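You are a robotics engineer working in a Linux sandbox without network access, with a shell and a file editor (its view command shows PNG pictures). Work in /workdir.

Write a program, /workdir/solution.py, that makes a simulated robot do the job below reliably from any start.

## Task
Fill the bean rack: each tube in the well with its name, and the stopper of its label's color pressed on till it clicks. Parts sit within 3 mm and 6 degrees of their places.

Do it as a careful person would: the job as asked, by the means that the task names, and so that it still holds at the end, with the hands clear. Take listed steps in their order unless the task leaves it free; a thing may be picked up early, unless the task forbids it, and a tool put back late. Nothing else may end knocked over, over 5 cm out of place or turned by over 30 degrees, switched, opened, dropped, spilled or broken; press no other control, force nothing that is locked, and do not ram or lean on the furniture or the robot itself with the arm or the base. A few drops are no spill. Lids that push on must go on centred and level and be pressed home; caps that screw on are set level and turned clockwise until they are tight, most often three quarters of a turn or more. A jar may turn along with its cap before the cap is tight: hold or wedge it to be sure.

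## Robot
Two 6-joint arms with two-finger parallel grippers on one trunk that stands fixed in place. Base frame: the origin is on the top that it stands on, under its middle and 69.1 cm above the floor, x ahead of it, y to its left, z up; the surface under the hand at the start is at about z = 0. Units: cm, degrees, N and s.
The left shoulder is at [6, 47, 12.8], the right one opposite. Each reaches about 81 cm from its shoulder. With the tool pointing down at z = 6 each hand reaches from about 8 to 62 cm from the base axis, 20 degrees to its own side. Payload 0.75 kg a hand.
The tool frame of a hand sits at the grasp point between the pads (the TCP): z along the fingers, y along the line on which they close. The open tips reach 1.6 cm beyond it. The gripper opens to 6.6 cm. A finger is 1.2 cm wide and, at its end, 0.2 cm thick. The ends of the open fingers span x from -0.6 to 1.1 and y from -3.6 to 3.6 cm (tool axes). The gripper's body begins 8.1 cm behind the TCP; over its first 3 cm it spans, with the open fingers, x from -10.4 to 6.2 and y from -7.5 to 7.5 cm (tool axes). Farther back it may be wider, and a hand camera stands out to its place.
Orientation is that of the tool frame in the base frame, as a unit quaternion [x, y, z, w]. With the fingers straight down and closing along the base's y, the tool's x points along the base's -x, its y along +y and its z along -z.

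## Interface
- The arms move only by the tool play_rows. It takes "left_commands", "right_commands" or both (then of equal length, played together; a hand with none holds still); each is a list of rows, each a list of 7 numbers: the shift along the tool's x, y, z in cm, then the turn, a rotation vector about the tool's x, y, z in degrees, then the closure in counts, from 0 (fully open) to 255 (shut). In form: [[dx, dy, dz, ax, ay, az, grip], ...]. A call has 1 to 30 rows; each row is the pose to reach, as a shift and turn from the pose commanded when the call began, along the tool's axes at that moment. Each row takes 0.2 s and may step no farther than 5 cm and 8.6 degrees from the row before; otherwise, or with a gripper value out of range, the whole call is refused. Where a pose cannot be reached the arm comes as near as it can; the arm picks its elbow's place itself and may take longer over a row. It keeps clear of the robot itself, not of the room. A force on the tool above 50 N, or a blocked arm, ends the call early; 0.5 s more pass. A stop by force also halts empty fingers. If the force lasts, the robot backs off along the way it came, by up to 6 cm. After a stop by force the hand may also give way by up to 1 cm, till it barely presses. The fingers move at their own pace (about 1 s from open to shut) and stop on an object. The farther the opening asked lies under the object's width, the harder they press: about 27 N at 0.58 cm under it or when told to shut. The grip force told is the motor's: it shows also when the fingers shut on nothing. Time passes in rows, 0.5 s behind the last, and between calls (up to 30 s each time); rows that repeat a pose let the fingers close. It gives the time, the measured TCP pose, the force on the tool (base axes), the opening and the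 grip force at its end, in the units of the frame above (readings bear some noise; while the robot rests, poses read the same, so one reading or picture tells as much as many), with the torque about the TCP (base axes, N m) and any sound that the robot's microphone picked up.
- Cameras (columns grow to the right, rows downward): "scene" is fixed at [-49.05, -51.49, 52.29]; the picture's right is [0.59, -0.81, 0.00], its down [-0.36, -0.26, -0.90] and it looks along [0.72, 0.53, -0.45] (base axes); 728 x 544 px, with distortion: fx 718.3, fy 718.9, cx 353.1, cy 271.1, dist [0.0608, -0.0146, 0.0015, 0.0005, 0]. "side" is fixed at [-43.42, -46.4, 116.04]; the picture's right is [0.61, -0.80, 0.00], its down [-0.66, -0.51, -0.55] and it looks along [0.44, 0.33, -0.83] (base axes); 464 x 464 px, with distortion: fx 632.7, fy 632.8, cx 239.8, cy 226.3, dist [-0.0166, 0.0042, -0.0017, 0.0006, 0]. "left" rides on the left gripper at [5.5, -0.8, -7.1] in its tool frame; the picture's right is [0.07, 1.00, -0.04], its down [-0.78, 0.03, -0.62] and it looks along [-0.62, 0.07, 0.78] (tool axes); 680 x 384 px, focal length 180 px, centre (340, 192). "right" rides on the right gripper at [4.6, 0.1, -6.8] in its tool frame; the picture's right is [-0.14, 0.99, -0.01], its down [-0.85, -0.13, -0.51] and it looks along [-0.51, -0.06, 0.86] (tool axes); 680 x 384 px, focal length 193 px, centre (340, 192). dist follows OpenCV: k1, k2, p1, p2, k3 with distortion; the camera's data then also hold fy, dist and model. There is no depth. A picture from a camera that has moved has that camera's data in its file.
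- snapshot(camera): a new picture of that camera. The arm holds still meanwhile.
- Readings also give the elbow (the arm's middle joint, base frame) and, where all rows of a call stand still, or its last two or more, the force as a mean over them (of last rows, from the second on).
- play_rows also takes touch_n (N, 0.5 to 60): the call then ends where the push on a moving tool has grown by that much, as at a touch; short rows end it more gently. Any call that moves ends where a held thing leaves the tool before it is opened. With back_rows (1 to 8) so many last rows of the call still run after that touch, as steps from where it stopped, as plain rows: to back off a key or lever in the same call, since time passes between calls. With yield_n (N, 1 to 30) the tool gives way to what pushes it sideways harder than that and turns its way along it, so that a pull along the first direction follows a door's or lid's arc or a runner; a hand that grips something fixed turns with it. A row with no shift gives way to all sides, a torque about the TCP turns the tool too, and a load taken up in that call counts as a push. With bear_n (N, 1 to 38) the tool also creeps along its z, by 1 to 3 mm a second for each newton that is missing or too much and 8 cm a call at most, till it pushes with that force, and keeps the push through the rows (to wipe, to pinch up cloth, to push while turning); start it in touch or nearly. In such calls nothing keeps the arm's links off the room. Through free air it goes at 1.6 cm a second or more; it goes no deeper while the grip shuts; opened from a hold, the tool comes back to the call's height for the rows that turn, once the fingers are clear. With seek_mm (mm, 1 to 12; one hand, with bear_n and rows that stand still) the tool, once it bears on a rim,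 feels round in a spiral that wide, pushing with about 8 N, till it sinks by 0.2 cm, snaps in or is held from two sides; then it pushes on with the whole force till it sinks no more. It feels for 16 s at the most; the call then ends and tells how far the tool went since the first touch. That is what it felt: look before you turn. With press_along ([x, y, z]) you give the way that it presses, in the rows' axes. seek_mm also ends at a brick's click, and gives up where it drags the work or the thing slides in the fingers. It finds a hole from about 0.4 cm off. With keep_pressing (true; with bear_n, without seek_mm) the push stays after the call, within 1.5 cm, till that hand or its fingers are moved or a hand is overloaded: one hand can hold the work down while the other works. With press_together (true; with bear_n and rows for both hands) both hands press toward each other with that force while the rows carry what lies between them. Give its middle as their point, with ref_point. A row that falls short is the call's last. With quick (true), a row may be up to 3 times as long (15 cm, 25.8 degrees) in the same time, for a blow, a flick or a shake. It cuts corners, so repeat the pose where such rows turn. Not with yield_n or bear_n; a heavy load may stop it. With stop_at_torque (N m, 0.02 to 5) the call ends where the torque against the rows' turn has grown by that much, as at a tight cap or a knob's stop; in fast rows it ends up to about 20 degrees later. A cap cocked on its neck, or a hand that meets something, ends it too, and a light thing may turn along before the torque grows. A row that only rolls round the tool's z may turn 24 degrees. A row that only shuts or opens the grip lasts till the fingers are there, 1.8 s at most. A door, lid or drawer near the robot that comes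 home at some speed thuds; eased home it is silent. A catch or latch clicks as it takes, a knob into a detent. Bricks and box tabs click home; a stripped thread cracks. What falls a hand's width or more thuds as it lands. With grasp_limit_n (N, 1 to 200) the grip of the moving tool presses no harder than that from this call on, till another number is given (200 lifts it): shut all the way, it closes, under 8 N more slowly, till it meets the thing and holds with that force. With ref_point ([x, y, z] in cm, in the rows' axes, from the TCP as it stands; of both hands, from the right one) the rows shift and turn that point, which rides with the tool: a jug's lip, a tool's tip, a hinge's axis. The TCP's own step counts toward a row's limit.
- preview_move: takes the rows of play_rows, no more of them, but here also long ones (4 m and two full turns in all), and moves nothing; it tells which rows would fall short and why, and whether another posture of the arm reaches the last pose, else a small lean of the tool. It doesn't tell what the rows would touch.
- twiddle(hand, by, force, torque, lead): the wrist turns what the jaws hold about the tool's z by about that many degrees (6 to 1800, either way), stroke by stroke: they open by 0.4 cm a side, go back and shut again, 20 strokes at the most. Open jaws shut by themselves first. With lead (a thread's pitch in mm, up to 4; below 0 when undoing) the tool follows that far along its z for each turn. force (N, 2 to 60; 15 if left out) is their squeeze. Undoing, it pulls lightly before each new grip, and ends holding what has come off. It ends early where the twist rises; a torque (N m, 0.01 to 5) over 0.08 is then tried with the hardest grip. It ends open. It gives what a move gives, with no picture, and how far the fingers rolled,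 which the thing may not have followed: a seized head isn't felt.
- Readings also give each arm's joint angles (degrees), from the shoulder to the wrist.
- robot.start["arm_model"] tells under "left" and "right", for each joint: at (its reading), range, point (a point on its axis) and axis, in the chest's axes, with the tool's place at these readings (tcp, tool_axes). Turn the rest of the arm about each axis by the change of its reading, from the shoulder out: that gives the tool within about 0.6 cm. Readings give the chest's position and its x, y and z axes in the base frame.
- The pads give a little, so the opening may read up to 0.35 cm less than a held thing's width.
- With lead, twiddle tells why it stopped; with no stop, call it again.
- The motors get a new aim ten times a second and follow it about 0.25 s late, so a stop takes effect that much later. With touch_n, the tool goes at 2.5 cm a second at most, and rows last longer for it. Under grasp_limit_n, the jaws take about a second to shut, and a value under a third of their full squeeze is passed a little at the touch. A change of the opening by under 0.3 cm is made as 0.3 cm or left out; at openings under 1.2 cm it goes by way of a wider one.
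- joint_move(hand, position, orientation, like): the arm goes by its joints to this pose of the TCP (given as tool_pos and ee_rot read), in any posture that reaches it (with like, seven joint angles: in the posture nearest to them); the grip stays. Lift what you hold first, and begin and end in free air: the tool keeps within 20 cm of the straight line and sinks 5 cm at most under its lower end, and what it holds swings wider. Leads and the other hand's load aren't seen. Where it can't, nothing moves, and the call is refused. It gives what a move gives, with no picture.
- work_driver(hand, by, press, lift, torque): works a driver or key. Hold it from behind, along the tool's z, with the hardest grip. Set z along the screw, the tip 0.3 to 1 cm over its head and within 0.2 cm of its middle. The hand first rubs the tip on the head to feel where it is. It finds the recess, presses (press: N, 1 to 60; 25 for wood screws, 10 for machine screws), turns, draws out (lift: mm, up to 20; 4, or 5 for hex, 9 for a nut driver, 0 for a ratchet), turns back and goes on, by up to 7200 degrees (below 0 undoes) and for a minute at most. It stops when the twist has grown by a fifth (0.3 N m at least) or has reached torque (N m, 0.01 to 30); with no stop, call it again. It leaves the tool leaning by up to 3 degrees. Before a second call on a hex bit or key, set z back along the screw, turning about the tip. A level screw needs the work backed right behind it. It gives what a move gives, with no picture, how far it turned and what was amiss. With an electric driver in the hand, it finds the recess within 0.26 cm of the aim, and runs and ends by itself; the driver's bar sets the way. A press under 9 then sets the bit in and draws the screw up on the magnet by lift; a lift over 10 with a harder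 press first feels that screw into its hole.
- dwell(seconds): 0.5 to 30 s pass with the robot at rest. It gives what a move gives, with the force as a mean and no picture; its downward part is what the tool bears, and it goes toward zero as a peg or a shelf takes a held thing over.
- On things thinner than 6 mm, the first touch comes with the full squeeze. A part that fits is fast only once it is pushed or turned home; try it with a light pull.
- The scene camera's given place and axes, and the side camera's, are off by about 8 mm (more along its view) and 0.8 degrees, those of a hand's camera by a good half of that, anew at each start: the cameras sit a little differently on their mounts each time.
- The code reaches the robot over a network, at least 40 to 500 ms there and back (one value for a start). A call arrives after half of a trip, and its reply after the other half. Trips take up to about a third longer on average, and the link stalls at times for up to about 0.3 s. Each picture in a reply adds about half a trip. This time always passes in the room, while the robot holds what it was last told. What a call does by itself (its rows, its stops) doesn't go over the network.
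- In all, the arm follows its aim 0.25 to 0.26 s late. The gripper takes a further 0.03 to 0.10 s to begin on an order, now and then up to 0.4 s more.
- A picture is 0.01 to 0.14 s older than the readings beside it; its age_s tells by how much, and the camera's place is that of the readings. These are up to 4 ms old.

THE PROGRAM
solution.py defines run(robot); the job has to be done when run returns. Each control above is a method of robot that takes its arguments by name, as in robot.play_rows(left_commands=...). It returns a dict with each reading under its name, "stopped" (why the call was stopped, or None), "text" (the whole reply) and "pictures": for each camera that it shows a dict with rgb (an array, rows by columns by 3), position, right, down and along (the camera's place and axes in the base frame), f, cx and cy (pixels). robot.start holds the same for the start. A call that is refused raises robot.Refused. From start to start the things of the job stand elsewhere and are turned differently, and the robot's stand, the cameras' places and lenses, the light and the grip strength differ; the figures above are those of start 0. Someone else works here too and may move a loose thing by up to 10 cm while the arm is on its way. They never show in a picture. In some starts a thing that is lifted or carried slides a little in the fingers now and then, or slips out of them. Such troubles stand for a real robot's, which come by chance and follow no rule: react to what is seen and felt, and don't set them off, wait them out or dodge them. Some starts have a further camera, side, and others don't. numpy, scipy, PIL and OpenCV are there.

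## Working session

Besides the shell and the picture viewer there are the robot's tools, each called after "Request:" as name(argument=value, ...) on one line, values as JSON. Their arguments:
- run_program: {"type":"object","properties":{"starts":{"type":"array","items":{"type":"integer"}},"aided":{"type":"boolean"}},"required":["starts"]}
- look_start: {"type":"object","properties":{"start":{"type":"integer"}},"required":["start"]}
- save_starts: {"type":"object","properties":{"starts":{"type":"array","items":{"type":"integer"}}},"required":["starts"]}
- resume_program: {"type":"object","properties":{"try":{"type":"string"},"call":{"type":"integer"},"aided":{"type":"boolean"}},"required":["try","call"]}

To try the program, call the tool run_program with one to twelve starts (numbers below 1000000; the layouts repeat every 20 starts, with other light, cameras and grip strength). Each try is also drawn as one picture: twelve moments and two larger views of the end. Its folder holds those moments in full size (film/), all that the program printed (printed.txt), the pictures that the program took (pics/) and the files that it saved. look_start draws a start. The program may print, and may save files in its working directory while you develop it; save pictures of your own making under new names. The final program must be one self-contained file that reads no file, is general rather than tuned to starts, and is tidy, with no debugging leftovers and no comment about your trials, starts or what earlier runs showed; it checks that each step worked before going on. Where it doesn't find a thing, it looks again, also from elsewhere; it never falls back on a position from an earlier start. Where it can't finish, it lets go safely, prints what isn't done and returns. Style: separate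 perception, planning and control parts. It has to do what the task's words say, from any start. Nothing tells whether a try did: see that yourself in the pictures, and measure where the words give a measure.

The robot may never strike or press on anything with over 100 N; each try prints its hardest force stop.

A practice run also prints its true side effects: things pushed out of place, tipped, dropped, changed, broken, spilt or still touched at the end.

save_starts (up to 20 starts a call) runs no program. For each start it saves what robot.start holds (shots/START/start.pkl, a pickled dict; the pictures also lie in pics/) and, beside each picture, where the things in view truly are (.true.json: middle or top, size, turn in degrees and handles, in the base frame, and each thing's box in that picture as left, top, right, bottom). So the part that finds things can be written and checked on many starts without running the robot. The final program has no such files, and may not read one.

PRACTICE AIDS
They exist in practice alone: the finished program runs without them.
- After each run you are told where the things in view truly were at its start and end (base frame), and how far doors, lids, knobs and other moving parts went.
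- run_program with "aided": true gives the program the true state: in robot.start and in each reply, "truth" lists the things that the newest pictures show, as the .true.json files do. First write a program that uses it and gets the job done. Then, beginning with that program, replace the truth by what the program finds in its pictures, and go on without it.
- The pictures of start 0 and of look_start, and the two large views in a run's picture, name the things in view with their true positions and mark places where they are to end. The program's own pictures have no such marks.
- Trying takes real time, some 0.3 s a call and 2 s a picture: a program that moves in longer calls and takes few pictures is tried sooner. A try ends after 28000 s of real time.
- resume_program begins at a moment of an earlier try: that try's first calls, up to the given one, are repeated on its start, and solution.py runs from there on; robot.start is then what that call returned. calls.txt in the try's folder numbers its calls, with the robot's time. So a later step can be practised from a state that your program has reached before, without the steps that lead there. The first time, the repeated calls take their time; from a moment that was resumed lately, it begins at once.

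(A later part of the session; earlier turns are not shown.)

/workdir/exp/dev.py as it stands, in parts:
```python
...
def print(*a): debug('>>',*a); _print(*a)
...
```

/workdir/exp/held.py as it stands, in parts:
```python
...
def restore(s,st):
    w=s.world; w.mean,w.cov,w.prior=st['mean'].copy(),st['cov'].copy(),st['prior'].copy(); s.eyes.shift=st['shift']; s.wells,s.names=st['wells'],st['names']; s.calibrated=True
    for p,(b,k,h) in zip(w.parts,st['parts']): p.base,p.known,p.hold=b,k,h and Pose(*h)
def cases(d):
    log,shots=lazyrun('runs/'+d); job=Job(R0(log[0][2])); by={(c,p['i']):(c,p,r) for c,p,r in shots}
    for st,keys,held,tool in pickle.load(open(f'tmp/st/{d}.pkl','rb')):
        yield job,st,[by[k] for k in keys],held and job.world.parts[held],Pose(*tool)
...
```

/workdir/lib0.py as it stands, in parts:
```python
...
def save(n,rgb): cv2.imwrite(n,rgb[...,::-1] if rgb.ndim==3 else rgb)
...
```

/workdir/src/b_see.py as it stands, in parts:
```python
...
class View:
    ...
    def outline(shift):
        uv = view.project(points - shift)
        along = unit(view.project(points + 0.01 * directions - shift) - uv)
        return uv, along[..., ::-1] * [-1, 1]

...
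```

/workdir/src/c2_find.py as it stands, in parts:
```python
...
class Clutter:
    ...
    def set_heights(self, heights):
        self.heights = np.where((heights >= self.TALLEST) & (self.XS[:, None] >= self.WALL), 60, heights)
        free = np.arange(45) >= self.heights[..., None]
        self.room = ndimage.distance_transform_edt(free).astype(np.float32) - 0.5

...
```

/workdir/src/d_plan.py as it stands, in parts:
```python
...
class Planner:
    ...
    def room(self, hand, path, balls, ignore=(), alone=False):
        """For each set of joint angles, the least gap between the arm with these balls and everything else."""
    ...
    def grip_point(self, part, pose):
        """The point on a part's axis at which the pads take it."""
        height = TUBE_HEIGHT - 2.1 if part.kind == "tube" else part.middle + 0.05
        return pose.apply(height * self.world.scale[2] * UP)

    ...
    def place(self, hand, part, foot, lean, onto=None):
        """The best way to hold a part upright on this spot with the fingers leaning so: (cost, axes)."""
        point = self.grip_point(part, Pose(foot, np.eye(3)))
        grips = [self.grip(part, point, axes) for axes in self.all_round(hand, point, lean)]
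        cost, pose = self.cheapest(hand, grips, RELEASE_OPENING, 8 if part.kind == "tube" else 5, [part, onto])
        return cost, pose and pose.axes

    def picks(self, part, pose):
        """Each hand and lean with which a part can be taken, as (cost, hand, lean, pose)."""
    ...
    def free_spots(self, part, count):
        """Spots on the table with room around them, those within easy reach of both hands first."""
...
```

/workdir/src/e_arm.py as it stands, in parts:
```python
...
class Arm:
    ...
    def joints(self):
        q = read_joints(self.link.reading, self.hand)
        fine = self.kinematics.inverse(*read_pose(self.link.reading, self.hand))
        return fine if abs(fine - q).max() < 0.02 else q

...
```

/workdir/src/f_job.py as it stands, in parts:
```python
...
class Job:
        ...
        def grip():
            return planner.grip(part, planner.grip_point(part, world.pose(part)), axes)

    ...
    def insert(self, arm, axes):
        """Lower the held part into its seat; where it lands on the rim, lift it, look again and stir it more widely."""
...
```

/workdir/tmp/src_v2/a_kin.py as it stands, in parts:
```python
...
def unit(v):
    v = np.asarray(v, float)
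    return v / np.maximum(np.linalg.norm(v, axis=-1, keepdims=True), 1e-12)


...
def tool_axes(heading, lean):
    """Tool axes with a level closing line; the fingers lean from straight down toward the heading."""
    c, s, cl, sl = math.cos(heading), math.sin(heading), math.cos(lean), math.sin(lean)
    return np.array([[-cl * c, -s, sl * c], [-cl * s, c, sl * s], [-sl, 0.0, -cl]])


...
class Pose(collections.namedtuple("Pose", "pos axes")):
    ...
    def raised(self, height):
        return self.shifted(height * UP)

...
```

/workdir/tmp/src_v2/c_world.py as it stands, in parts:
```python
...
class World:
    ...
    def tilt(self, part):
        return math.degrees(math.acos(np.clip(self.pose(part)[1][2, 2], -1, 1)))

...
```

```bash
cd /workdir && cat src/e_arm.py; sed -n 1,140p src/c_world.py
```

```text
from d_plan import *  # DEV

# =============================================================================
# Control: one arm
# =============================================================================

class Setback(Exception):
    """A step did not go as planned; the job takes a new look and goes on from what it sees."""


class Link:
    """The robot's calls, with the newest readings and the stoppers that have been heard to click."""

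    def __init__(self, robot):
        self.robot, self.reading = robot, robot.start
        self.worked_on, self.clicked = None, set()

    def listen(self, reply):
        if any(sound in str(reply.get("heard", "")) for sound in ("snap", "click")):
            self.clicked.add(self.worked_on)
        if reply.get("heard") or reply.get("stopped"): debug("   !", reply.get("heard"), reply.get("stopped"))  # DEV2
        return reply

    def play(self, hand, rows, **options):
        try:
            self.reading = self.listen(self.robot.play_rows(**{hand + "_commands": np.round(rows, 4).tolist()}, **options))
        except self.robot.Refused as refusal:
            raise Setback(f"a move was refused: {refusal}") from refusal
        return self.reading

    def shot(self, camera):
        return camera, self.listen(self.robot.snapshot(camera=camera))["pictures"][camera], self.reading


class Arm:
    """Moves a hand along joint paths, leading each soft joint by its sag and its friction."""

    FRICTION = np.radians([0.2, 0.05, 0.31, 0.07, 0.05, 0.2])
    FRICTION_BY_LEVER = np.radians([0, 0.0125, 0, 0, 0, 0])
    SAG_BY_LEVER = np.radians([0, 0.028, 0.019, 0.038, 0.075, 0])
    STIFFNESS = np.array([5000.0, 21000.0, 21500.0, 7000.0, 12000.0, 2000.0])
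    NIMBLENESS = np.array([0.15, 0, 0, 1, 1, 0])

    def __init__(self, link, hand, kinematics, world):
        self.link, self.hand, self.kinematics, self.world = link, hand, kinematics, world
        self.drag = np.zeros(6)
        self.opening_asked = FULL_OPENING
        self.aim = self.joints
        self.command = self.aim + self.lead(self.aim)
        self.part = None

    def reading(self, name):
        return np.asarray(self.link.reading[f"{self.hand}_{name}"], float)

    @property
    def opening(self):
        return float(self.reading("opening"))

    @property
    def force(self):
        return self.reading("mean force" if f"{self.hand}_mean force" in self.link.reading else "ft_force")

    @property
    def joints(self):
        q = read_joints(self.link.reading, self.hand)
        fine = self.kinematics.inverse(*read_pose(self.link.reading, self.hand))
        return fine if abs(fine - q).max() < 0.02 else q

    @property
    def pose(self):
        return self.world.tool_pose(self.hand, self.joints)

    def lead(self, q):
        levers = self.kinematics.levers(q)
        return (self.FRICTION + self.FRICTION_BY_LEVER * abs(levers)) * self.drag - self.SAG_BY_LEVER * levers

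    def aim_at(self, q):
        """The command that takes the joints on from their last aim to this one."""
        self.drag, self.aim = np.clip(self.drag + (q - self.aim) / 0.002, -1, 1), q
        return q + self.lead(q)

    def take_bearings(self):
        """Count the next rows from where the arm has got to."""
        self.aim = self.joints
        self.command = self.aim + self.lead(self.aim)

    def send(self, commands, **options):
        """Play joint commands as rows. Returns why they were stopped, or None."""
        closure = np.clip(255 * (1 - self.opening_asked / FULL_OPENING), 0, 255)
        for first in range(0, len(commands), 30):
            chunk, origin = commands[first:first + 30], self.kinematics.forward(self.command).inverse()
            steps = [origin @ self.kinematics.forward(q) for q in chunk]
            reply = self.link.play(self.hand, [[*pos, *np.degrees(rotvec(axes)), closure] for pos, axes in steps], **options)
            self.command = chunk[-1]
            if reply["stopped"]:
                self.take_bearings()
                return reply["stopped"]
        return None

    def paced(self, leg, stride):
        """Joint angles, one set a row, that ease from the present aim along a leg."""
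        path = np.array([self.aim] + list(leg))
        poses = [self.kinematics.forward(q) for q in path]
        steps = [max(norm(b.pos - a.pos) / stride, norm(rotvec(a.axes.T @ b.axes)) / 0.12, abs(turn).max() / 0.15, 1e-6)
                 for a, b, turn in zip(poses, poses[1:], np.diff(path, axis=0))]
        along = np.r_[0, np.cumsum(steps)]
        count = math.ceil(along[-1] + min(along[-1], 2))
        speeds = np.minimum(np.minimum(np.arange(count), np.arange(count)[::-1]) + 1, 3)
        return np.array([np.interp(np.cumsum(speeds) / speeds.sum() * along[-1], along, joint) for joint in path.T]).T

    def follow(self, legs, stride=3.5, afresh=True, **options):
        """Go along legs of joint angles; afresh also makes up for what the last move fell short by."""
        if afresh:
            self.take_bearings()
        commands = []
        for leg in legs:
            rows = self.paced(leg, stride)
            if commands and len(commands) + len(rows) >= 30:
                stopped, commands = self.send(commands, **options), []
                if stopped:
                    return stopped
            commands += [self.aim_at(q) for q in rows]
        return self.send(commands + commands[-1:], **options)

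    def open_to(self, opening):
        self.opening_asked = opening
        return self.send([self.command] * 2)

    def sidesteps(self, point):
        """Turns of the joints with the least friction that shift a point of the tool by 1 cm along x and along y."""
        jacobian = self.kinematics.jacobian(self.joints)
        shifts = jacobian[:3].T + np.cross(jacobian[3:].T, self.pose.axes @ point)
        return np.linalg.pinv(shifts[:, :2] * self.NIMBLENESS[:, None]) * self.NIMBLENESS

    def centre(self, point, target):
        """Bring a point of the tool right over a target."""
        for _ in range(3):
            miss = (target - self.pose.apply(point))[:2]
            if norm(miss) < 0.07 or self.follow([[self.aim + miss @ self.sidesteps(point)]], afresh=False):
                break

    def sink(self, depth, point, stir=0.0):
        """Aim lower by so much, slowly, while a point of the tool circles with the radius stir to find a hole."""
        down = np.linalg.solve(self.kinematics.jacobian(self.joints), [0, 0, -depth, 0, 0, 0])
        shares = np.linspace(0, 1, 29 if stir else 5)[1:, None]
        radii = stir * np.minimum(8 * np.minimum(shares, 1 - shares), 1)
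        circles = radii * np.c_[np.cos(22 * shares), np.sin(22 * shares)]
        commands = [self.aim_at(q) for q in self.aim + shares * down + circles @ self.sidesteps(point)]
        return self.send(commands + commands[-1:])

    def give(self, force):
        """How far the aim lies under the tool when that bears down with this force."""
        return force * (self.kinematics.jacobian(self.joints)[2] ** 2 / self.STIFFNESS).sum()

    def bear_down(self, forces, done):
        """Press straight down, ever harder till done() holds, by winding up the joints' springs; then ease off."""
        place, base, jacobian = self.pose.pos, self.command, self.kinematics.jacobian(self.joints)
        for force in forces:
            strayed = self.pose.pos - place
            if done() or norm(self.force) > 42 or norm(strayed) > 0.8:
                break
            base = base - np.linalg.solve(jacobian, np.r_[0.7 * strayed[:2], 0, 0, 0, 0])
            target = base - jacobian[2] * force / self.STIFFNESS
            if self.send([(self.command + target) / 2] + [target] * 3):
                return
            debug("   press", force, (self.pose.pos - place).round(2), self.force)  # DEV2
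        self.aim = self.joints
        self.send(list(np.linspace(self.command, self.aim + self.lead(self.aim), 6)[1:]))
from b_see import *  # DEV

# =============================================================================
# Perception: one estimate of the parts' places and of the cameras' and arms' errors
# =============================================================================

class FixedError:
    """A fixed camera is off by one shift and one turn."""

    SPREAD = [0.8] * 3 + [0.012] * 3
    JITTER = np.array([0.02] * 3 + [0.0003] * 3)

    @staticmethod
    def of_view(values, view):
        return values.copy(), np.eye(6)


class ArmError:
    """A hand is off by the base's shift and turn, joint offsets, bending, the tool's shift and its camera's turn."""

    SPREAD = [0.4] * 3 + [0.005] * 3 + [0.01, 0.005, 0.005] + [0.035] * 3 + [0.003] * 3 + [0.05] * 3 + [0.006] * 3
    JITTER = np.array([0.04] * 3 + [0.002] * 3)

    def __init__(self, kinematics):
        self.kinematics = kinematics

    def bending(self, q):
        return self.kinematics.levers(q)[..., None] * np.eye(6)[:, [1, 2, 4]] / 30

    def true_pose(self, values, q):
        tcp, axes = self.kinematics.forward(q + values[6:12] + self.bending(q) @ values[12:15])
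        base, shoulder = rot(values[3:6]), self.kinematics.shoulder
        return Pose(shoulder + values[:3] + (tcp + axes @ values[15:18] - shoulder) @ base.T, base @ axes)

    def of_view(self, values, view):
        """Shift and turn from the told to the true camera pose, and their slopes."""
        told, true = self.kinematics.forward(view.joints), self.true_pose(values, view.joints)
        jacobian, slopes = self.kinematics.jacobian(view.joints), np.eye(6, len(values))
        slopes[:3, 3:6] = np.cross(np.eye(3), told.pos - self.kinematics.shoulder).T
        slopes[:, 6:12], slopes[:, 12:15] = jacobian, jacobian @ self.bending(view.joints)
        slopes[:3, 15:18] = slopes[3:, 18:] = told.axes
        return np.r_[true.pos - told.pos, rotvec(true.axes @ rot(values[18:]) @ told.axes.T)], slopes


class Part:
    """A tube, a stopper or the rack. Its frame sits in the middle of its foot."""

    def __init__(self, kind, colour, index):
        self.kind, self.colour, self.index = kind, colour, index
        self.base = np.eye(3)
        self.known = False
        self.hold = None
        self.radius, self.height = {"tube": (TUBE_RADIUS, TUBE_HEIGHT), "stopper": (CAP_RADIUS, CAP_TOP),
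                                    "rack": (norm(RACK_HALF), RACK_HEIGHT)}[kind]
        self.middle = (BAND_LOW + BAND_HIGH) / 2 if kind == "tube" else (CAP_LOW + CAP_TOP) / 2
        self.vivid = 0.8 if kind == "tube" else 1.5

    def __str__(self):
        return f"{self.colour} {self.kind}" if self.colour else self.kind


Marks = collections.namedtuple("Marks", "view part sort points uv normals sigma expected")


class World:
    """A Gaussian over table height, part sizes, part poses and camera errors, refined by edges in pictures."""

    EDGE_SIGMA = {"card": 0.4, "block": 0.5, "paint": 0.6, "rim": 0.8}

    def __init__(self, error_models):
        self.mean, self.spread = np.zeros(0), np.zeros(0)
        self.shape = self._add([0.0, 1.0, 1.0], [1.0, 0.06, 0.08])
        self.errors = {name: (model, self._add(np.zeros(len(model.SPREAD)), model.SPREAD))
                       for name, model in error_models.items()}
        self.rack = self._add_part("rack", None)
        self.tubes = {colour: self._add_part("tube", colour) for colour in COLOURS}
        self.stoppers = {colour: self._add_part("stopper", colour) for colour in COLOURS}
        self.parts = [self.rack, *self.tubes.values(), *self.stoppers.values()]
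        self.usual = self.mean.copy()
        self.prior, self.cov = self.usual.copy(), np.diag(self.spread ** 2)

    def start_over(self):
        self.mean, self.prior, self.cov = self.usual.copy(), self.usual.copy(), np.diag(self.spread ** 2)
        for part in self.parts:
            part.known = False

    def _add(self, values, spread):
        self.mean, self.spread = np.r_[self.mean, values], np.r_[self.spread, spread]
        return np.arange(len(self.mean) - len(values), len(self.mean))

    def _add_part(self, kind, colour):
        return Part(kind, colour, self._add(np.zeros(6), np.ones(6)))

    @property
    def table(self):
        return self.mean[self.shape[0]]

    @property
    def scale(self):
        return self.mean[self.shape[[1, 1, 2]]]

    def pose(self, part):
        values = self.mean[part.index]
        return Pose(values[:3] + self.table * UP, rot(values[3:]) @ part.base)

    def point(self, part, local):
        return self.pose(part).apply(np.asarray(local, float) * self.scale)

    def tilt(self, part):
        return math.degrees(math.acos(np.clip(self.pose(part)[1][2, 2], -1, 1)))

    def put(self, part, pose, spread, frame=np.eye(3)):
        """Believe anew that a part has this pose, give or take these shifts and turns in the frame's axes."""
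        self.mean[part.index] = self.prior[part.index] = np.r_[pose.pos - self.table * UP, 0, 0, 0]
        self.cov[part.index, :] = self.cov[:, part.index] = 0
        part.base, part.known = pose.axes, True
        self.loosen(part, spread, frame)

    def drift(self, hand):
        """An arm's error changes a little from posture to posture."""
        index = self.errors[hand][1][:3]
        self.cov[index, index] += 0.03 ** 2

    def loosen(self, part, spread, frame=np.eye(3)):
        scaled = np.kron(np.eye(2), frame) * spread
        self.cov[np.ix_(part.index, part.index)] += scaled @ scaled.T

    def aim(self, view):
        """Give a view its best known pose; returns the slopes of that pose."""
        model, index = self.errors[view.name]
        error, slopes = model.of_view(self.mean[index], view)
        view.correct(error + view.jitter)
        return slopes

    def tool_pose(self, hand, q):
        """Where the tool truly is at these joint readings."""
        model, index = self.errors[hand]
        return model.true_pose(self.mean[index], q)

    def joints_for(self, hand, pose):
```

```bash
cd /workdir && export OPENBLAS_NUM_THREADS=1 && (timeout 550 python exp/replay.py 012_start22 012_start23 012_start24 > tmp/r1.txt 2>&1 &) ; timeout 550 python exp/replay.py 012_start30 012_start31 012_start34 2>&1 | grep -v Setback; sleep 5; grep -v Setback tmp/r1.txt; sed -n 1,110p src/b_see.py
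```

```text
Not done: yellow tube, yellow stopper
012_start30 52 449 450
Not done: yellow tube, yellow stopper
012_start31 50 441 442
Not done: red tube, red stopper, green stopper
012_start34 45 430 431
from a_kin import *  # DEV

# =============================================================================
# The parts, in cm at their usual size; the width and the height scale are measured
# =============================================================================

NAMES = ("JAVA", "DECAF", "KENYA", "PERU")
COLOURS = ("blue", "yellow", "red", "green")

TUBE_RADIUS, TUBE_HEIGHT = 1.75, 8.8
BAND_RADIUS, BAND_LOW, BAND_HIGH = 1.69, 3.45, 5.9
RIM_RADIUS, RIM_WIDTH = 1.66, 0.22
CAP_RADIUS, CAP_LOW, CAP_HIGH, CAP_TOP = 1.93, 0.75, 2.28, 2.4
PLUG_RADIUS, PLUG_DEPTH = 1.5, 0.8
RACK_HALF = np.array([12.5, 4.5])
RACK_HEIGHT, WELL_FLOOR = 3.2, 0.58
WELL_ALONG, WELL_ACROSS, WELL_RADIUS = np.array([-9.0, -3.0, 3.0, 9.0]), 1.4, 1.85
CARD_ACROSS, CARD_HALF = -2.72, np.array([2.72, 1.24])

MAST_RADIUS, BASE_RADIUS = 5.2, 9.0

# One finger of the shut gripper in tool axes: its hull, and three straight edges (point, direction, stretch).
FINGER_HULL = np.array([[0.8, 0, 1.6], [0.8, 0.2, 1.6], [-0.2, 0, 1.6], [2.7, 2.5, -4.7], [2.7, 0.5, -4.7],
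                        [2.9, 2.7, -6.2], [2.9, 0.5, -6.2], [-3.6, 0.7, -8.0], [-3.6, 2.7, -8.0],
                        [1.5, 0.7, -8.0], [1.5, 2.7, -8.0]])
FINGER_EDGES = (([0.778, 0.0, 1.6], [-1.0, 0.0, 0.0], (0.2, 0.8)),
                ([-0.198, 0.0, 1.6], [-0.361, 0.1, -1.0], (0.3, 3.0)),
                ([0.778, 0.17, 1.6], [-0.204, -0.437, 1.0], (-2.5, -0.3)))


@functools.lru_cache(maxsize=64)
def hand_balls(opening):
    """Balls (x, y, z, radius) in tool axes that outline the fingers, the gripper's body and the wrist."""
    balls = [(5.3, y, -7.0, 1.0) for y in (-0.8, 0.8)] + [(0, 0, z, 5.0) for z in (-15, -20)]
    for back, side in itertools.product((0, 1.2, 2.4, 3.6, 4.9, 6.3, 7.8), (-1, 1)):
        xs = np.linspace(-0.2 - 0.36 * back, 0.8 + 0.28 * back, 3)
        ys = opening / 2 + np.array([0.1 * back, min(0.25 + 0.39 * back, 2.7)])
        balls += [(x, side * y, 1.6 - back, 0.0) for x in xs for y in ys]
    balls += [(x, y, -9.6, 1.5) for x in np.linspace(-8.9, 4.7, 8) for y in np.linspace(-6, 6, 7)]
    return np.array(balls)


def arm_balls(kinematics, q, tool, balls):
    """Middles and radii, in the base frame, of these balls on the tool, then of the forearm and the upper arm."""
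    joints = kinematics.chain(q)[2][..., [4, 2, 1], :]
    shares = np.vstack([np.linspace([1, 0, 0], [0, 1, 0], 8), np.linspace([0, 1, 0], [0, 0, 1], 7)[1:]])
    on_tool = tool.pos[..., None, :] + balls[:, :3] @ tool.axes.swapaxes(-1, -2)
    return np.concatenate([on_tool, shares @ joints], axis=-2), np.r_[balls[:, 3], [4.2] * 7, [5.0] * 7]


# =============================================================================
# Perception: single pictures
# =============================================================================

def sample(image, uv):
    """Image values at sub-pixel places of any array shape."""
    flat = np.nan_to_num(uv.reshape(-1, 2)).astype(np.float32)
    padded = np.zeros((-(-max(len(flat), 1) // 1024) * 1024, 2), np.float32)
    padded[:len(flat)] = flat
    out = cv2.remap(image, padded.reshape(-1, 1024, 2), None, cv2.INTER_LINEAR, borderMode=cv2.BORDER_REPLICATE)
    return out.reshape((len(padded),) + image.shape[2:])[:len(flat)].reshape(uv.shape[:-1] + image.shape[2:])


def disc(radius):
    size = 2 * int(radius) + 1
    return cv2.getStructuringElement(cv2.MORPH_ELLIPSE, (size, size))


def peak(score, offsets):
    """Sub-sample place and height of the highest score in each row; 0 high where it lies at an end."""
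    best = score.argmax(axis=1)
    k, rows = np.clip(best, 1, len(offsets) - 2), np.arange(len(score))
    a, b, c = score[rows, k - 1], score[rows, k], score[rows, k + 1]
    fine = np.clip(0.5 * (c - a) / np.maximum(2 * b - a - c, 1e-9), -0.5, 0.5)
    return offsets[k] + fine * (offsets[1] - offsets[0]), np.where(best == k, b, 0.0)


def hues(rgb):
    """How warm and how rich colours are: the log ratios of red to green and of green to blue."""
    logs = np.log(rgb + 6.0)
    return logs[..., 0] - logs[..., 1], logs[..., 1] - logs[..., 2]


class View:
    """A picture as a pinhole camera. Its told pose is corrected by a shift and a turn about the pivot."""

    def __init__(self, name, picture):
        self.name = name
        self.focal = np.array([picture["f"], picture.get("fy", picture["f"])], float)
        self.centre = np.array([picture["cx"], picture["cy"]], float) - 0.5
        rgb = np.ascontiguousarray(picture["rgb"], np.uint8)
        self.size = np.array(rgb.shape[1::-1])
        if picture.get("dist") is not None:
            lens = np.array([[self.focal[0], 0, self.centre[0]], [0, self.focal[1], self.centre[1]], [0, 0, 1]])
            maps = cv2.initUndistortRectifyMap(lens, np.array(picture["dist"], float), None, lens,
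                                               rgb.shape[1::-1], cv2.CV_32FC1)
            rgb = cv2.remap(rgb, *maps, cv2.INTER_CUBIC, borderMode=cv2.BORDER_REPLICATE)
        self.sharp = rgb
        self.rgb = cv2.GaussianBlur(rgb.astype(np.float32), (0, 0), 0.6)
        self.told_pos = np.array(picture["position"], float)
        self.told_axes = Rotation.from_matrix(np.array([picture[k] for k in ("right", "down", "along")]).T).as_matrix()
        self.pos, self.axes, self.pivot = self.told_pos, self.told_axes, self.told_pos
        self.error, self.jitter, self.joints = np.zeros(6), np.zeros(6), None
        self.clear = np.ones(rgb.shape[:2], np.uint8)
        self.table = np.array([170.0, 125.0, 85.0])

    def correct(self, error):
        turn = rot(error[3:])
        self.error = error
        self.pos = self.pivot + error[:3] + turn @ (self.told_pos - self.pivot)
```

```bash
cd /workdir && export OPENBLAS_NUM_THREADS=1 && cat > exp/lie.py <<'E'
import sys; sys.path.insert(0,'/workdir/exp')
from held import *
def last(d):
    job,st,sh,part,tool=list(cases(d))[-1]; restore(job.sight,st); job.sight.clutter.set_heights(st['heights'].astype(float)); return job
if __name__=='__main__':
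  for d in sys.argv[1:]:
    job=last(d); w=job.world; P=job.planner
    print(np.degrees(job.arms['left'].kinematics.limits).round().tolist())
    for p in w.parts[1:]:
        if w.tilt(p)<20: continue
        pose=w.pose(p); print(d,p,pose.pos.round(1),pose.axes[:,2].round(2),'table',round(w.table,2))
        point,axis=P.grip_point(p,pose),pose.axes[:,2]
        if abs(axis[2])<.9:
          for hand in S.HANDS:
            for lean in np.radians([40,52,62,75,90]):
                across=S.unit(np.cross(axis,S.UP))
                for y in (across,-across):
                    axes=np.c_[np.cross(y,axis),y,axis]@S.tool_axes(0,lean)
                    if axes[2,2]>-.55: continue
                    g=P.grip(p,point,axes); q,ok=P.joints(hand,[g,g.raised(6)])
                    print('  ',hand,round(np.degrees(lean)),np.degrees(q[0]).round(),ok,P.room(hand,np.nan_to_num(q),P.outline(6.6),[p],True).round(1))
        print('  picks',[(round(c,1),h,round(np.degrees(l))) for c,h,l,_ in P.picks(p,pose)])
        for spot in P.free_spots(p,10)[:4]:
            print('  spot',spot.round(),[(h[0],round(np.degrees(l)),round(P.place(h,p,spot,l)[0],1)) for h in S.HANDS for l in np.radians([40,52,62,75])])
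E
timeout 500 python exp/lie.py 012_start30 012_start31 012_start34
```

```text
[[-175.0, 175.0], [-104.0, 70.0], [2.0, 178.0], [-175.0, 175.0], [-105.0, 126.0], [-175.0, 175.0]]
012_start30 yellow tube [22.9  0.1  1.3] [-0.99 -0.16 -0.  ] table -0.38
   left 40 [ 95.  44.  78. -46.  80. -55.] [ True  True] [-4.1 -3.1]
   left 52 [ 92.  40.  80. -36.  73. -62.] [ True  True] [-2.9 -2.8]
   left 62 [ 88.  37.  81. -27.  69. -69.] [ True  True] [-2.3 -1.3]
   left 75 [ 83.  34.  81. -14.  66. -79.] [ True  True] [-1.   1.6]
   left 90 [ 77.  34.  81.   3.  65. -92.] [ True  True] [1.6 4.6]
   right 40 [ 97.  34.  99. -59.  61. -55.] [ True  True] [-4.1 -3.1]
   right 52 [ 93.  31.  98. -47.  56. -67.] [ True  True] [-2.9 -2.8]
   right 62 [ 90.  29.  96. -34.  54. -79.] [ True  True] [-2.3 -1.3]
   right 75 [ 84.  29.  93. -18.  54. -94.] [ True  True] [-1.   1.6]
   right 90 [  78.   31.   88.   -0.   60. -110.] [ True  True] [1.6 4.6]
  picks []
  spot [16. -2. -0.] [('l', 40, np.float64(1.0)), ('l', 52, np.float64(1.3)), ('l', 62, np.float64(2.2)), ('l', 75, np.float64(3.9)), ('r', 40, np.float64(0.9)), ('r', 52, np.float64(1.1)), ('r', 62, np.float64(1.8)), ('r', 75, np.float64(3.3))]
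  spot [22.  2. -0.] [('l', 40, np.float64(0.9)), ('l', 52, np.float64(1.3)), ('l', 62, np.float64(2.2)), ('l', 75, np.float64(5.8)), ('r', 40, np.float64(0.9)), ('r', 52, np.float64(1.9)), ('r', 62, np.float64(3.3)), ('r', 75, np.float64(5.1))]
  spot [16.  6. -0.] [('l', 40, np.float64(1.0)), ('l', 52, np.float64(1.1)), ('l', 62, np.float64(1.8)), ('l', 75, np.float64(2.8)), ('r', 40, np.float64(0.8)), ('r', 52, np.float64(1.3)), ('r', 62, np.float64(2.2)), ('r', 75, np.float64(3.7))]
  spot [22. -6. -0.] [('l', 40, np.float64(0.7)), ('l', 52, np.float64(1.9)), ('l', 62, np.float64(3.0)), ('l', 75, np.float64(5.3)), ('r', 40, np.float64(0.9)), ('r', 52, np.float64(1.1)), ('r', 62, np.float64(1.2)), ('r', 75, np.float64(4.1))]
[[-175.0, 175.0], [-104.0, 70.0], [2.0, 178.0], [-175.0, 175.0], [-105.0, 126.0], [-175.0, 175.0]]
012_start31 yellow tube [47.3  1.7  1.3] [ 1.    0.07 -0.  ] table -0.38
   left 40 [nan nan nan nan nan nan] [False False] [15.2 15.2]
   left 52 [nan nan nan nan nan nan] [False False] [15.2 15.2]
   left 62 [nan nan nan nan nan nan] [False False] [15.2 15.2]
   left 75 [nan nan nan nan nan nan] [False False] [15.2 15.2]
   left 90 [nan nan nan nan nan nan] [False False] [15.2 15.2]
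   right 40 [nan nan nan nan nan nan] [False False] [12.5 12.5]
   right 52 [nan nan nan nan nan nan] [False False] [12.5 12.5]
   right 62 [nan nan nan nan nan nan] [False False] [12.5 12.5]
   right 75 [nan nan nan nan nan nan] [False False] [12.5 12.5]
   right 90 [nan nan nan nan nan nan] [False False] [12.5 12.5]
  picks []
  spot [16.  0. -0.] [('l', 40, np.float64(1.0)), ('l', 52, np.float64(1.9)), ('l', 62, np.float64(3.2)), ('l', 75, np.float64(5.9)), ('r', 40, np.float64(1.0)), ('r', 52, np.float64(1.7)), ('r', 62, np.float64(2.2)), ('r', 75, np.float64(4.0))]
  spot [20.  6. -0.] [('l', 40, np.float64(0.8)), ('l', 52, np.float64(1.2)), ('l', 62, np.float64(1.3)), ('l', 75, np.float64(3.5)), ('r', 40, np.float64(0.7)), ('r', 52, np.float64(2.2)), ('r', 62, np.float64(3.6)), ('r', 75, np.float64(6.0))]
  spot [20. -6. -0.] [('l', 40, np.float64(0.6)), ('l', 52, np.float64(1.9)), ('l', 62, np.float64(3.4)), ('l', 75, np.float64(5.8)), ('r', 40, np.float64(0.9)), ('r', 52, np.float64(1.2)), ('r', 62, np.float64(1.4)), ('r', 75, np.float64(2.4))]
  spot [ 14. -10.  -0.] [('l', 40, np.float64(0.8)), ('l', 52, np.float64(1.5)), ('l', 62, np.float64(2.5)), ('l', 75, np.float64(5.1)), ('r', 40, np.float64(1.0)), ('r', 52, np.float64(1.1)), ('r', 62, np.float64(1.4)), ('r', 75, np.float64(1.8))]
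[[-175.0, 175.0], [-104.0, 70.0], [2.0, 178.0], [-175.0, 175.0], [-105.0, 126.0], [-175.0, 175.0]]
012_start34 red tube [39.8 13.7  0.9] [-0.99 -0.15  0.  ] table -0.79
   left 40 [ 72.  27. 113. -66.  53. -48.] [ True  True] [-1.3 -1. ]
   left 52 [ 68.  24. 111. -51.  47. -63.] [ True  True] [-1.5 -0.7]
   left 62 [ 64.  22. 108. -36.  45. -79.] [ True  True] [-1.7 -1.1]
   left 75 [ 58.  22. 104. -17.  47. -99.] [ True  True] [-1.5 -0.3]
   left 90 [  52.   25.   97.    1.   55. -116.] [ True  True] [-0.8  0.2]
   right 40 [ 79.  64.  38. -55.  66. -93.] [ True  True] [-1.3 -1. ]
   right 52 [  77.   68.   26.  -40.   73. -107.] [False False] [-1.4 -0.8]
   right 62 [nan nan nan nan nan nan] [False False] [13.2 13.2]
   right 75 [nan nan nan nan nan nan] [False False] [13.2 13.2]
   right 90 [nan nan nan nan nan nan] [False False] [13.2 13.2]
  picks []
  spot [16.  0. -1.] [('l', 40, np.float64(1.5)), ('l', 52, np.float64(3.0)), ('l', 62, np.float64(4.5)), ('l', 75, np.float64(7.5)), ('r', 40, np.float64(1.4)), ('r', 52, np.float64(2.8)), ('r', 62, np.float64(4.1)), ('r', 75, np.float64(7.8))]
  spot [14.  8. -1.] [('l', 40, np.float64(1.2)), ('l', 52, np.float64(2.2)), ('l', 62, np.float64(2.7)), ('l', 75, np.float64(3.9)), ('r', 40, np.float64(0.6)), ('r', 52, np.float64(1.8)), ('r', 62, np.float64(3.3)), ('r', 75, np.float64(7.2))]
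  spot [14. -8. -1.] [('l', 40, np.float64(0.7)), ('l', 52, np.float64(2.1)), ('l', 62, np.float64(3.5)), ('l', 75, np.float64(7.5)), ('r', 40, np.float64(1.1)), ('r', 52, np.float64(2.4)), ('r', 62, np.float64(3.1)), ('r', 75, np.float64(4.1))]
  spot [42.  0. -1.] [('l', 40, np.float64(0.7)), ('l', 52, np.float64(1.3)), ('l', 62, np.float64(1.8)), ('l', 75, np.float64(2.7)), ('r', 40, np.float64(10.0)), ('r', 52, np.float64(inf)), ('r', 62, np.float64(inf)), ('r', 75, np.float64(inf))]
012_start34 green stopper [ 41.9 -14.9   1.6] [-0.  0. -1.] table -0.79
  picks []
  spot [16.  2. -1.] [('l', 40, np.float64(2.0)), ('l', 52, np.float64(5.7)), ('l', 62, np.float64(21.1)), ('l', 75, np.float64(inf)), ('r', 40, np.float64(2.4)), ('r', 52, np.float64(8.0)), ('r', 62, np.float64(23.5)), ('r', 75, np.float64(inf))]
  spot [16. -6. -1.] [('l', 40, np.float64(2.2)), ('l', 52, np.float64(15.0)), ('l', 62, np.float64(inf)), ('l', 75, np.float64(inf)), ('r', 40, np.float64(1.5)), ('r', 52, np.float64(4.3)), ('r', 62, np.float64(19.9)), ('r', 75, np.float64(inf))]
  spot [14. 10. -1.] [('l', 40, np.float64(1.8)), ('l', 52, np.float64(3.1)), ('l', 62, np.float64(18.9)), ('l', 75, np.float64(inf)), ('r', 40, np.float64(1.2)), ('r', 52, np.float64(6.4)), ('r', 62, np.float64(22.6)), ('r', 75, np.float64(inf))]
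  spot [42.  0. -1.] [('l', 40, np.float64(1.3)), ('l', 52, np.float64(2.3)), ('l', 62, np.float64(18.5)), ('l', 75, np.float64(inf)), ('r', 40, np.float64(20.3)), ('r', 52, np.float64(inf)), ('r', 62, np.float64(inf)), ('r', 75, np.float64(inf))]
```

```bash
cd /workdir && cat tmp/r1.txt | grep -v Setback; ls runs/012_start22 runs/012_start22/film; python - <<'E'
from PIL import Image
import glob
ims=[]
for n in (22,23,30,34):
    f=sorted(glob.glob(f'runs/012_start{n}/pics/*_side.png')) or sorted(glob.glob(f'runs/012_start{n}/pics/*_scene.png'))
    im=Image.open(f[-1]).convert('RGB'); print(f[-1],im.size); ims.append(im.resize((728,int(728*im.size[1]/im.size[0]))).crop((0,0,728,560)))
G=Image.new('RGB',(1456,1120))
for k,im in enumerate(ims): G.paste(im,(k%2*728,k//2*560))
G.save('tmp/g.png')
E
```

```text
runs/012_start22:
calls.txt
debug.txt
film
film.png
log.pkl
pics
printed.txt
solution.py

runs/012_start22/film:
00_0s.png
01_65s.png
02_152s.png
03_244s.png
04_319s.png
05_378s.png
06_522s.png
07_603s.png
08_650s.png
09_710s.png
10_850s.png
11_896s.png
runs/012_start22/pics/593_side.png (464, 464)
runs/012_start23/pics/558_side.png (464, 464)
runs/012_start30/pics/485_side.png (464, 464)
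runs/012_start34/pics/467_side.png (464, 464)
```

View /workdir/tmp/g.png

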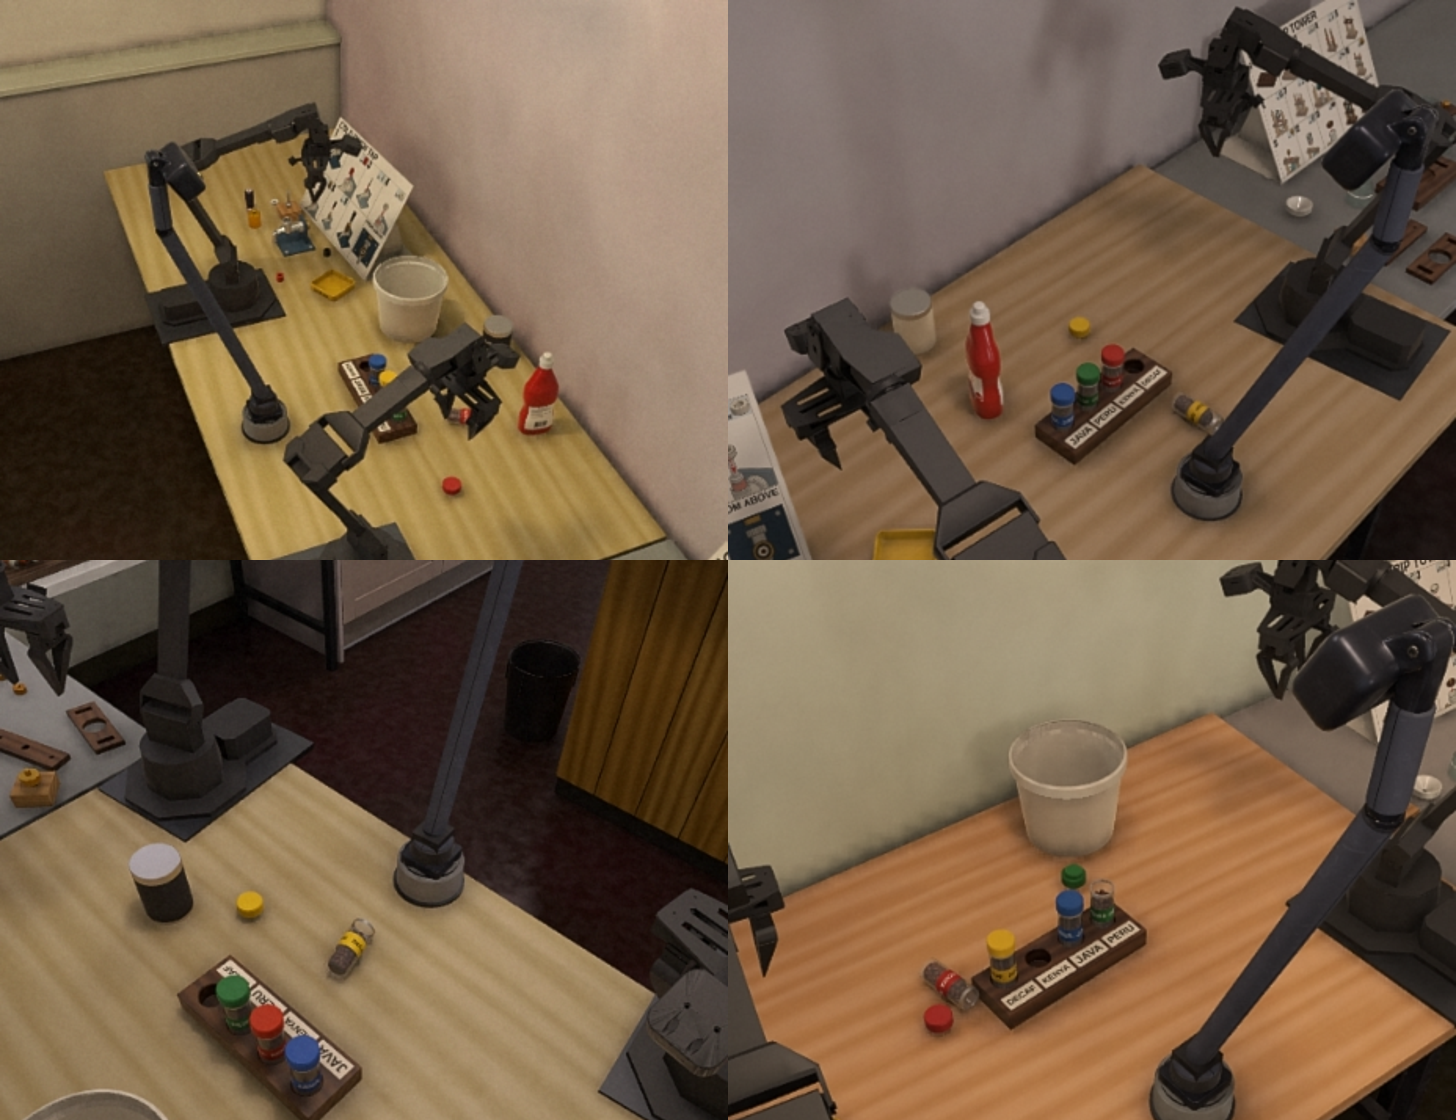

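```bash
cd /workdir && grep -n "DROP green" runs/012_start24/debug.txt; awk '/DROP green/{f=1} f' runs/012_start24/debug.txt | cut -c1-170 | head -120
```

```text
118:DROP green stopper [21.02  8.99 14.79]
DROP green stopper [21.02  8.99 14.79]
   ! thud None
>> Setback: the green stopper slipped out of the fingers.
   find green stopper [0.66 0.55] (array([12.5, -1.9, -0.6]), array([-0.,  0.,  1.]))
   labels ['JAVA', 'DECAF', 'KENYA', 'PERU'] 0.58
   odd green stopper err [-0.2, 0.16, -0.31] tilt 0 ([12.5, -2.0, 0.9], 53)
green stopper left cost 0.8 lean 0 None t 570.0
   look 315 
   look 317 stopper 31/32 [-0.01  0.08 -0.21] tilt 0|53 
   look 320 stopper 29/32 [-0.    0.08 -0.2 ] tilt 0|53 
   grip 0.05 [-0.13  0.07 -0.1 ]
   look 323 stopper 21/21 [ 0.08  0.04 -0.16] tilt 0|52 
   look 326 rack 50/52 [ 0.2  -0.12  0.1 ] stopper 20/20 [ 0.25  0.02 -0.06] tilt 0|52 
   left? green tube [0.33] [0.77] False
   look 329 rack 37/37 [ 0.2  -0.12  0.1 ] stopper 18/21 [ 0.28  0.04 -0.08] tilt 0|52 
   stir 0.12 [-0.03 -0.01  0.4 ]
   lower -0.05 0.51 [ 3.5 -4.5  8.6]
   lower -0.3 0.51 [ 4.9 -7.  13.6]
   look 335 rack 35/35 [ 0.2  -0.12  0.1 ] stopper 20/21 [ 0.29  0.02 -0.03] tilt 1|53 
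   look 338 rack 35/36 [ 0.2  -0.12  0.1 ] stopper 19/20 [ 0.31  0.03 -0.02] tilt 1|53 
   stir 0.25 [0.03 0.01 0.39]
   lower -0.05 0.52 [ 3.9 -7.4  9.8]
   lower -0.3 0.52 [ 3.  -8.  12.2]
   look 345 rack 37/37 [ 0.2  -0.12  0.1 ] stopper 20/21 [ 0.31  0.05 -0.08] tilt 1|54 
   left? green tube [0.44] [0.9] False
   look 348 rack 36/36 [ 0.2  -0.12  0.1 ] stopper 18/20 [0.28 0.1  0.02] tilt 0|54 
   stir 0.25 [-0.01  0.08  0.56]
   lower -0.05 0.53 [ 1.8 -5.  12.2]
   look 356 rack 36/37 [ 0.2  -0.12  0.1 ] stopper 18/19 [ 0.31  0.06 -0.05] tilt 0|55 
   look 359 rack 36/36 [ 0.2  -0.13  0.1 ] stopper 19/20 [0.33 0.01 0.02] tilt 1|55 
   stir 0.4 [0.06 0.01 0.66]
   lower -0.06 0.52 [ 0.7 -3.8 10. ]
   look 364 rack 37/37 [ 0.2  -0.13  0.1 ] stopper 20/21 [ 0.32  0.05 -0.  ] tilt 1|56 
   look 367 rack 39/39 [ 0.2  -0.13  0.1 ] stopper 20/21 [ 0.28  0.04 -0.01] tilt 0|56 
   stir 0.4 [-0.07 -0.05  0.44]
   lower -0.06 0.53 [ 3.3 -4.2  7.9]
   look 375 rack 40/40 [ 0.2  -0.13  0.1 ] stopper 20/21 [ 0.33 -0.03 -0.06] tilt 1|56 
   look 378 rack 40/40 [ 0.2  -0.13  0.1 ] stopper 21/21 [ 0.34  0.03 -0.05] tilt 1|57 
   stir 0.55 [0.05 0.   0.21]
   lower -0.06 0.51 [-0.1 -0.2  7.6]
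>> Setback: the green stopper does not go into the green tube.
   labels ['JAVA', 'DECAF', 'KENYA', 'PERU'] 0.62
unload green stopper 8.000842336536996 [16.   16.   -0.68]
   look 402 stopper 20/20 [ 0.26  0.04 -0.04] tilt 0|57 
   lower -0.3 0.27 [-1.4  2.5 20.2]
   look 408 stopper 28/32 [ 0.31  0.1  -0.35] tilt 0|53 
green stopper left cost 1.6 lean -15 None t 740.1
   look 410 
   look 412 stopper 30/32 [ 0.21  0.11 -0.33] tilt 0|53 
   look 415 stopper 27/32 [ 0.21  0.1  -0.32] tilt 0|53 
   grip -0.14 [-0.02  0.17 -0.2 ]
   look 418 stopper 19/21 [ 0.18  0.04 -0.26] tilt 1|52 
   slide? 0.62 0.8 [ 0.08 -0.02 -0.24]
   look 423 rack 61/63 [ 0.21 -0.13  0.11] stopper 20/23 [ 0.25 -0.32 -0.12] tilt 1|51 
   look 426 rack 58/61 [ 0.2  -0.13  0.11] stopper 22/23 [ 0.24 -0.39 -0.09] tilt 1|51 
   stir 0.12 [0.05 0.03 0.31]
   lower -0.11 0.45 [ 1.5 -2.3  8. ]
   press 6 [ 0.    0.01 -0.  ] [ 0.11 -0.99 12.63]
   press 12 [ 0.    0.02 -0.01] [ 0.95 -0.92 21.  ]
   press 18 [-0.01  0.03 -0.01] [-0.99  2.12 25.49]
   press 24 [-0.09  0.08 -0.05] [-2.99  4.31 31.58]
   press 29 [-0.17  0.05 -0.46] [-2.35  3.39 35.09]
   press 34 [-0.13  0.07 -0.64] [-1.55  0.58 39.05]
   press 38 [-0.15  0.09 -0.99] [-3.65  4.26 40.48]
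   look 442 stopper 30/32 [ 0.23 -0.4  -0.11] tilt 1|49 
   look 444 stopper 22/32 [ 0.23 -0.38 -0.12] tilt 1|49 
   press 8 [-0.   -0.02 -0.  ] [ 1.63  0.07 39.25]
   ! None stopped in row 2 (left hand): the force on the tool passed its limit at 50 N (the readings are from after the stop); the commanded pose is now the measured one
   look 456 stopper 25/32 [ 0.21 -0.22  0.04] tilt 2|37 
>> Setback: the green stopper did not click.
   find green stopper [0.8] (array([32.1,  1.7,  8.1]), array([-0., -0.,  1.]))
   labels ['JAVA', 'DECAF', 'KENYA', 'PERU'] 0.64
   odd green stopper err [0.03, -0.04, -0.44] tilt 0 ([31.8, 1.8, 9.8], 37)
   look 489 stopper 25/32 [ 0.24 -0.18 -0.32] tilt 0|37 
   press 8 [ 0.01 -0.01 -0.01] [ 2.34 -1.92 36.28]
   press 15 [ 0.04  0.01 -0.09] [ 4.52 -5.48 46.59]
   look 503 stopper 28/32 [ 0.15 -0.16  0.07] tilt 2|27 
>> Setback: the green stopper did not click.
   find green stopper [0.82] (array([32. ,  1.7,  8.2]), array([-0., -0.,  1.]))
   labels ['JAVA', 'DECAF', 'KENYA', 'PERU'] 0.65
   odd green stopper err [-0.05, -0.06, -0.3] tilt 0 ([31.8, 1.8, 9.7], 27)
green stopper left cost 2.0 lean 20 None t 962.1
   left? green stopper [0.97] [1.] False
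   look 536 
   look 538 stopper 15/28 [ 0.23 -0.29 -0.18] tilt 0|27 
   look 541 stopper 14/26 [ 0.24 -0.31 -0.18] tilt 0|27 
   grip 0.12 [-0.11 -0.04 -0.03]
   slide? 0.27 0.4 [-0.1   0.05  0.58]
   slide? 0.27 0.62 [-0.82  0.03 -0.23]
   look 544 stopper 20/27 [ 0.28 -0.33  0.08] tilt 34|27 
   look 547 rack 57/57 [ 0.21 -0.11  0.12] stopper 16/25 [ 0.16 -0.3  -0.16] tilt 1|58 
   look 550 rack 42/42 [ 0.21 -0.1   0.12] stopper 16/23 [ 0.16 -0.28 -0.15] tilt 1|57 
   stir 0.12 [ 0.   -0.    0.37]
   lower 0.0 0.59 [ 3.4 -5.8  0.1]
   look 555 rack 46/46 [ 0.21 -0.11  0.12] stopper 17/25 [ 0.19 -0.35 -0.08] tilt 1|56 
   look 558 rack 43/43 [ 0.21 -0.12  0.12] stopper 18/25 [ 0.14 -0.32 -0.06] tilt 0|56 
   stir 0.25 [0.02 0.03 0.49]
   lower -0.0 0.53 [ 0.3  1.  -1.5]
   lower -0.29 0.52 [ 5.6 -9.3  4. ]
   look 566 rack 46/46 [ 0.21 -0.12  0.12] stopper 17/23 [ 0.18 -0.31 -0.06] tilt 1|55 
   look 569 rack 43/43 [ 0.21 -0.12  0.12] stopper 17/23 [ 0.21 -0.24 -0.06] tilt 0|56 
   stir 0.25 [-0.03 -0.    0.43]
   lower -0.0 0.54 [ 3.4 -7.9  1.2]
   lower -0.28 0.52 [  7.6 -11.9   4.8]
   look 576 rack 44/44 [ 0.21 -0.12  0.12] stopper 14/23 [ 0.16 -0.26 -0.09] tilt 1|55 
   look 579 rack 45/45 [ 0.21 -0.12  0.12] stopper 13/23 [ 0.18 -0.27 -0.06] tilt 0|54 
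   stir 0.4 [ 0.02 -0.01  0.45]
   lower -0.01 0.51 [  8.5 -15.8   1.3]
   lower -0.3 0.49 [  9.6 -19.3   5.1]
   press 6 [-0. -0.  0.] [ 3.37 -7.28  8.52]
   press 12 [-0.01  0.02 -0.01] [  5.99 -10.77  15.69]
   press 18 [-0.01  0.07  0.  ] [ 1.93 -3.39 19.6 ]
   press 24 [ 0.04  0.08 -0.05] [ 4.7  -8.81 28.21]
   press 29 [ 0.03  0.08 -0.07] [-4.24  8.55 27.45]
   press 34 [-0.05  0.18 -1.88] [-4.8   8.48 22.47]
   look 594 stopper 26/32 [ 0.19 -0.24 -0.17] tilt 0|44 
   look 596 stopper 24/32 [ 0.19 -0.26 -0.16] tilt 0|44 
   press 8 [-0.03  0.11 -0.05] [-3.62  8.44 26.52]
   press 15 [-0.01  0.16 -0.1 ] [-6.   12.53 32.5 ]
   ! snap stopped in row 2 (left hand): the force on the tool passed its limit at 55 N (the readings are from after the stop); the commanded pose is now the measured one
```

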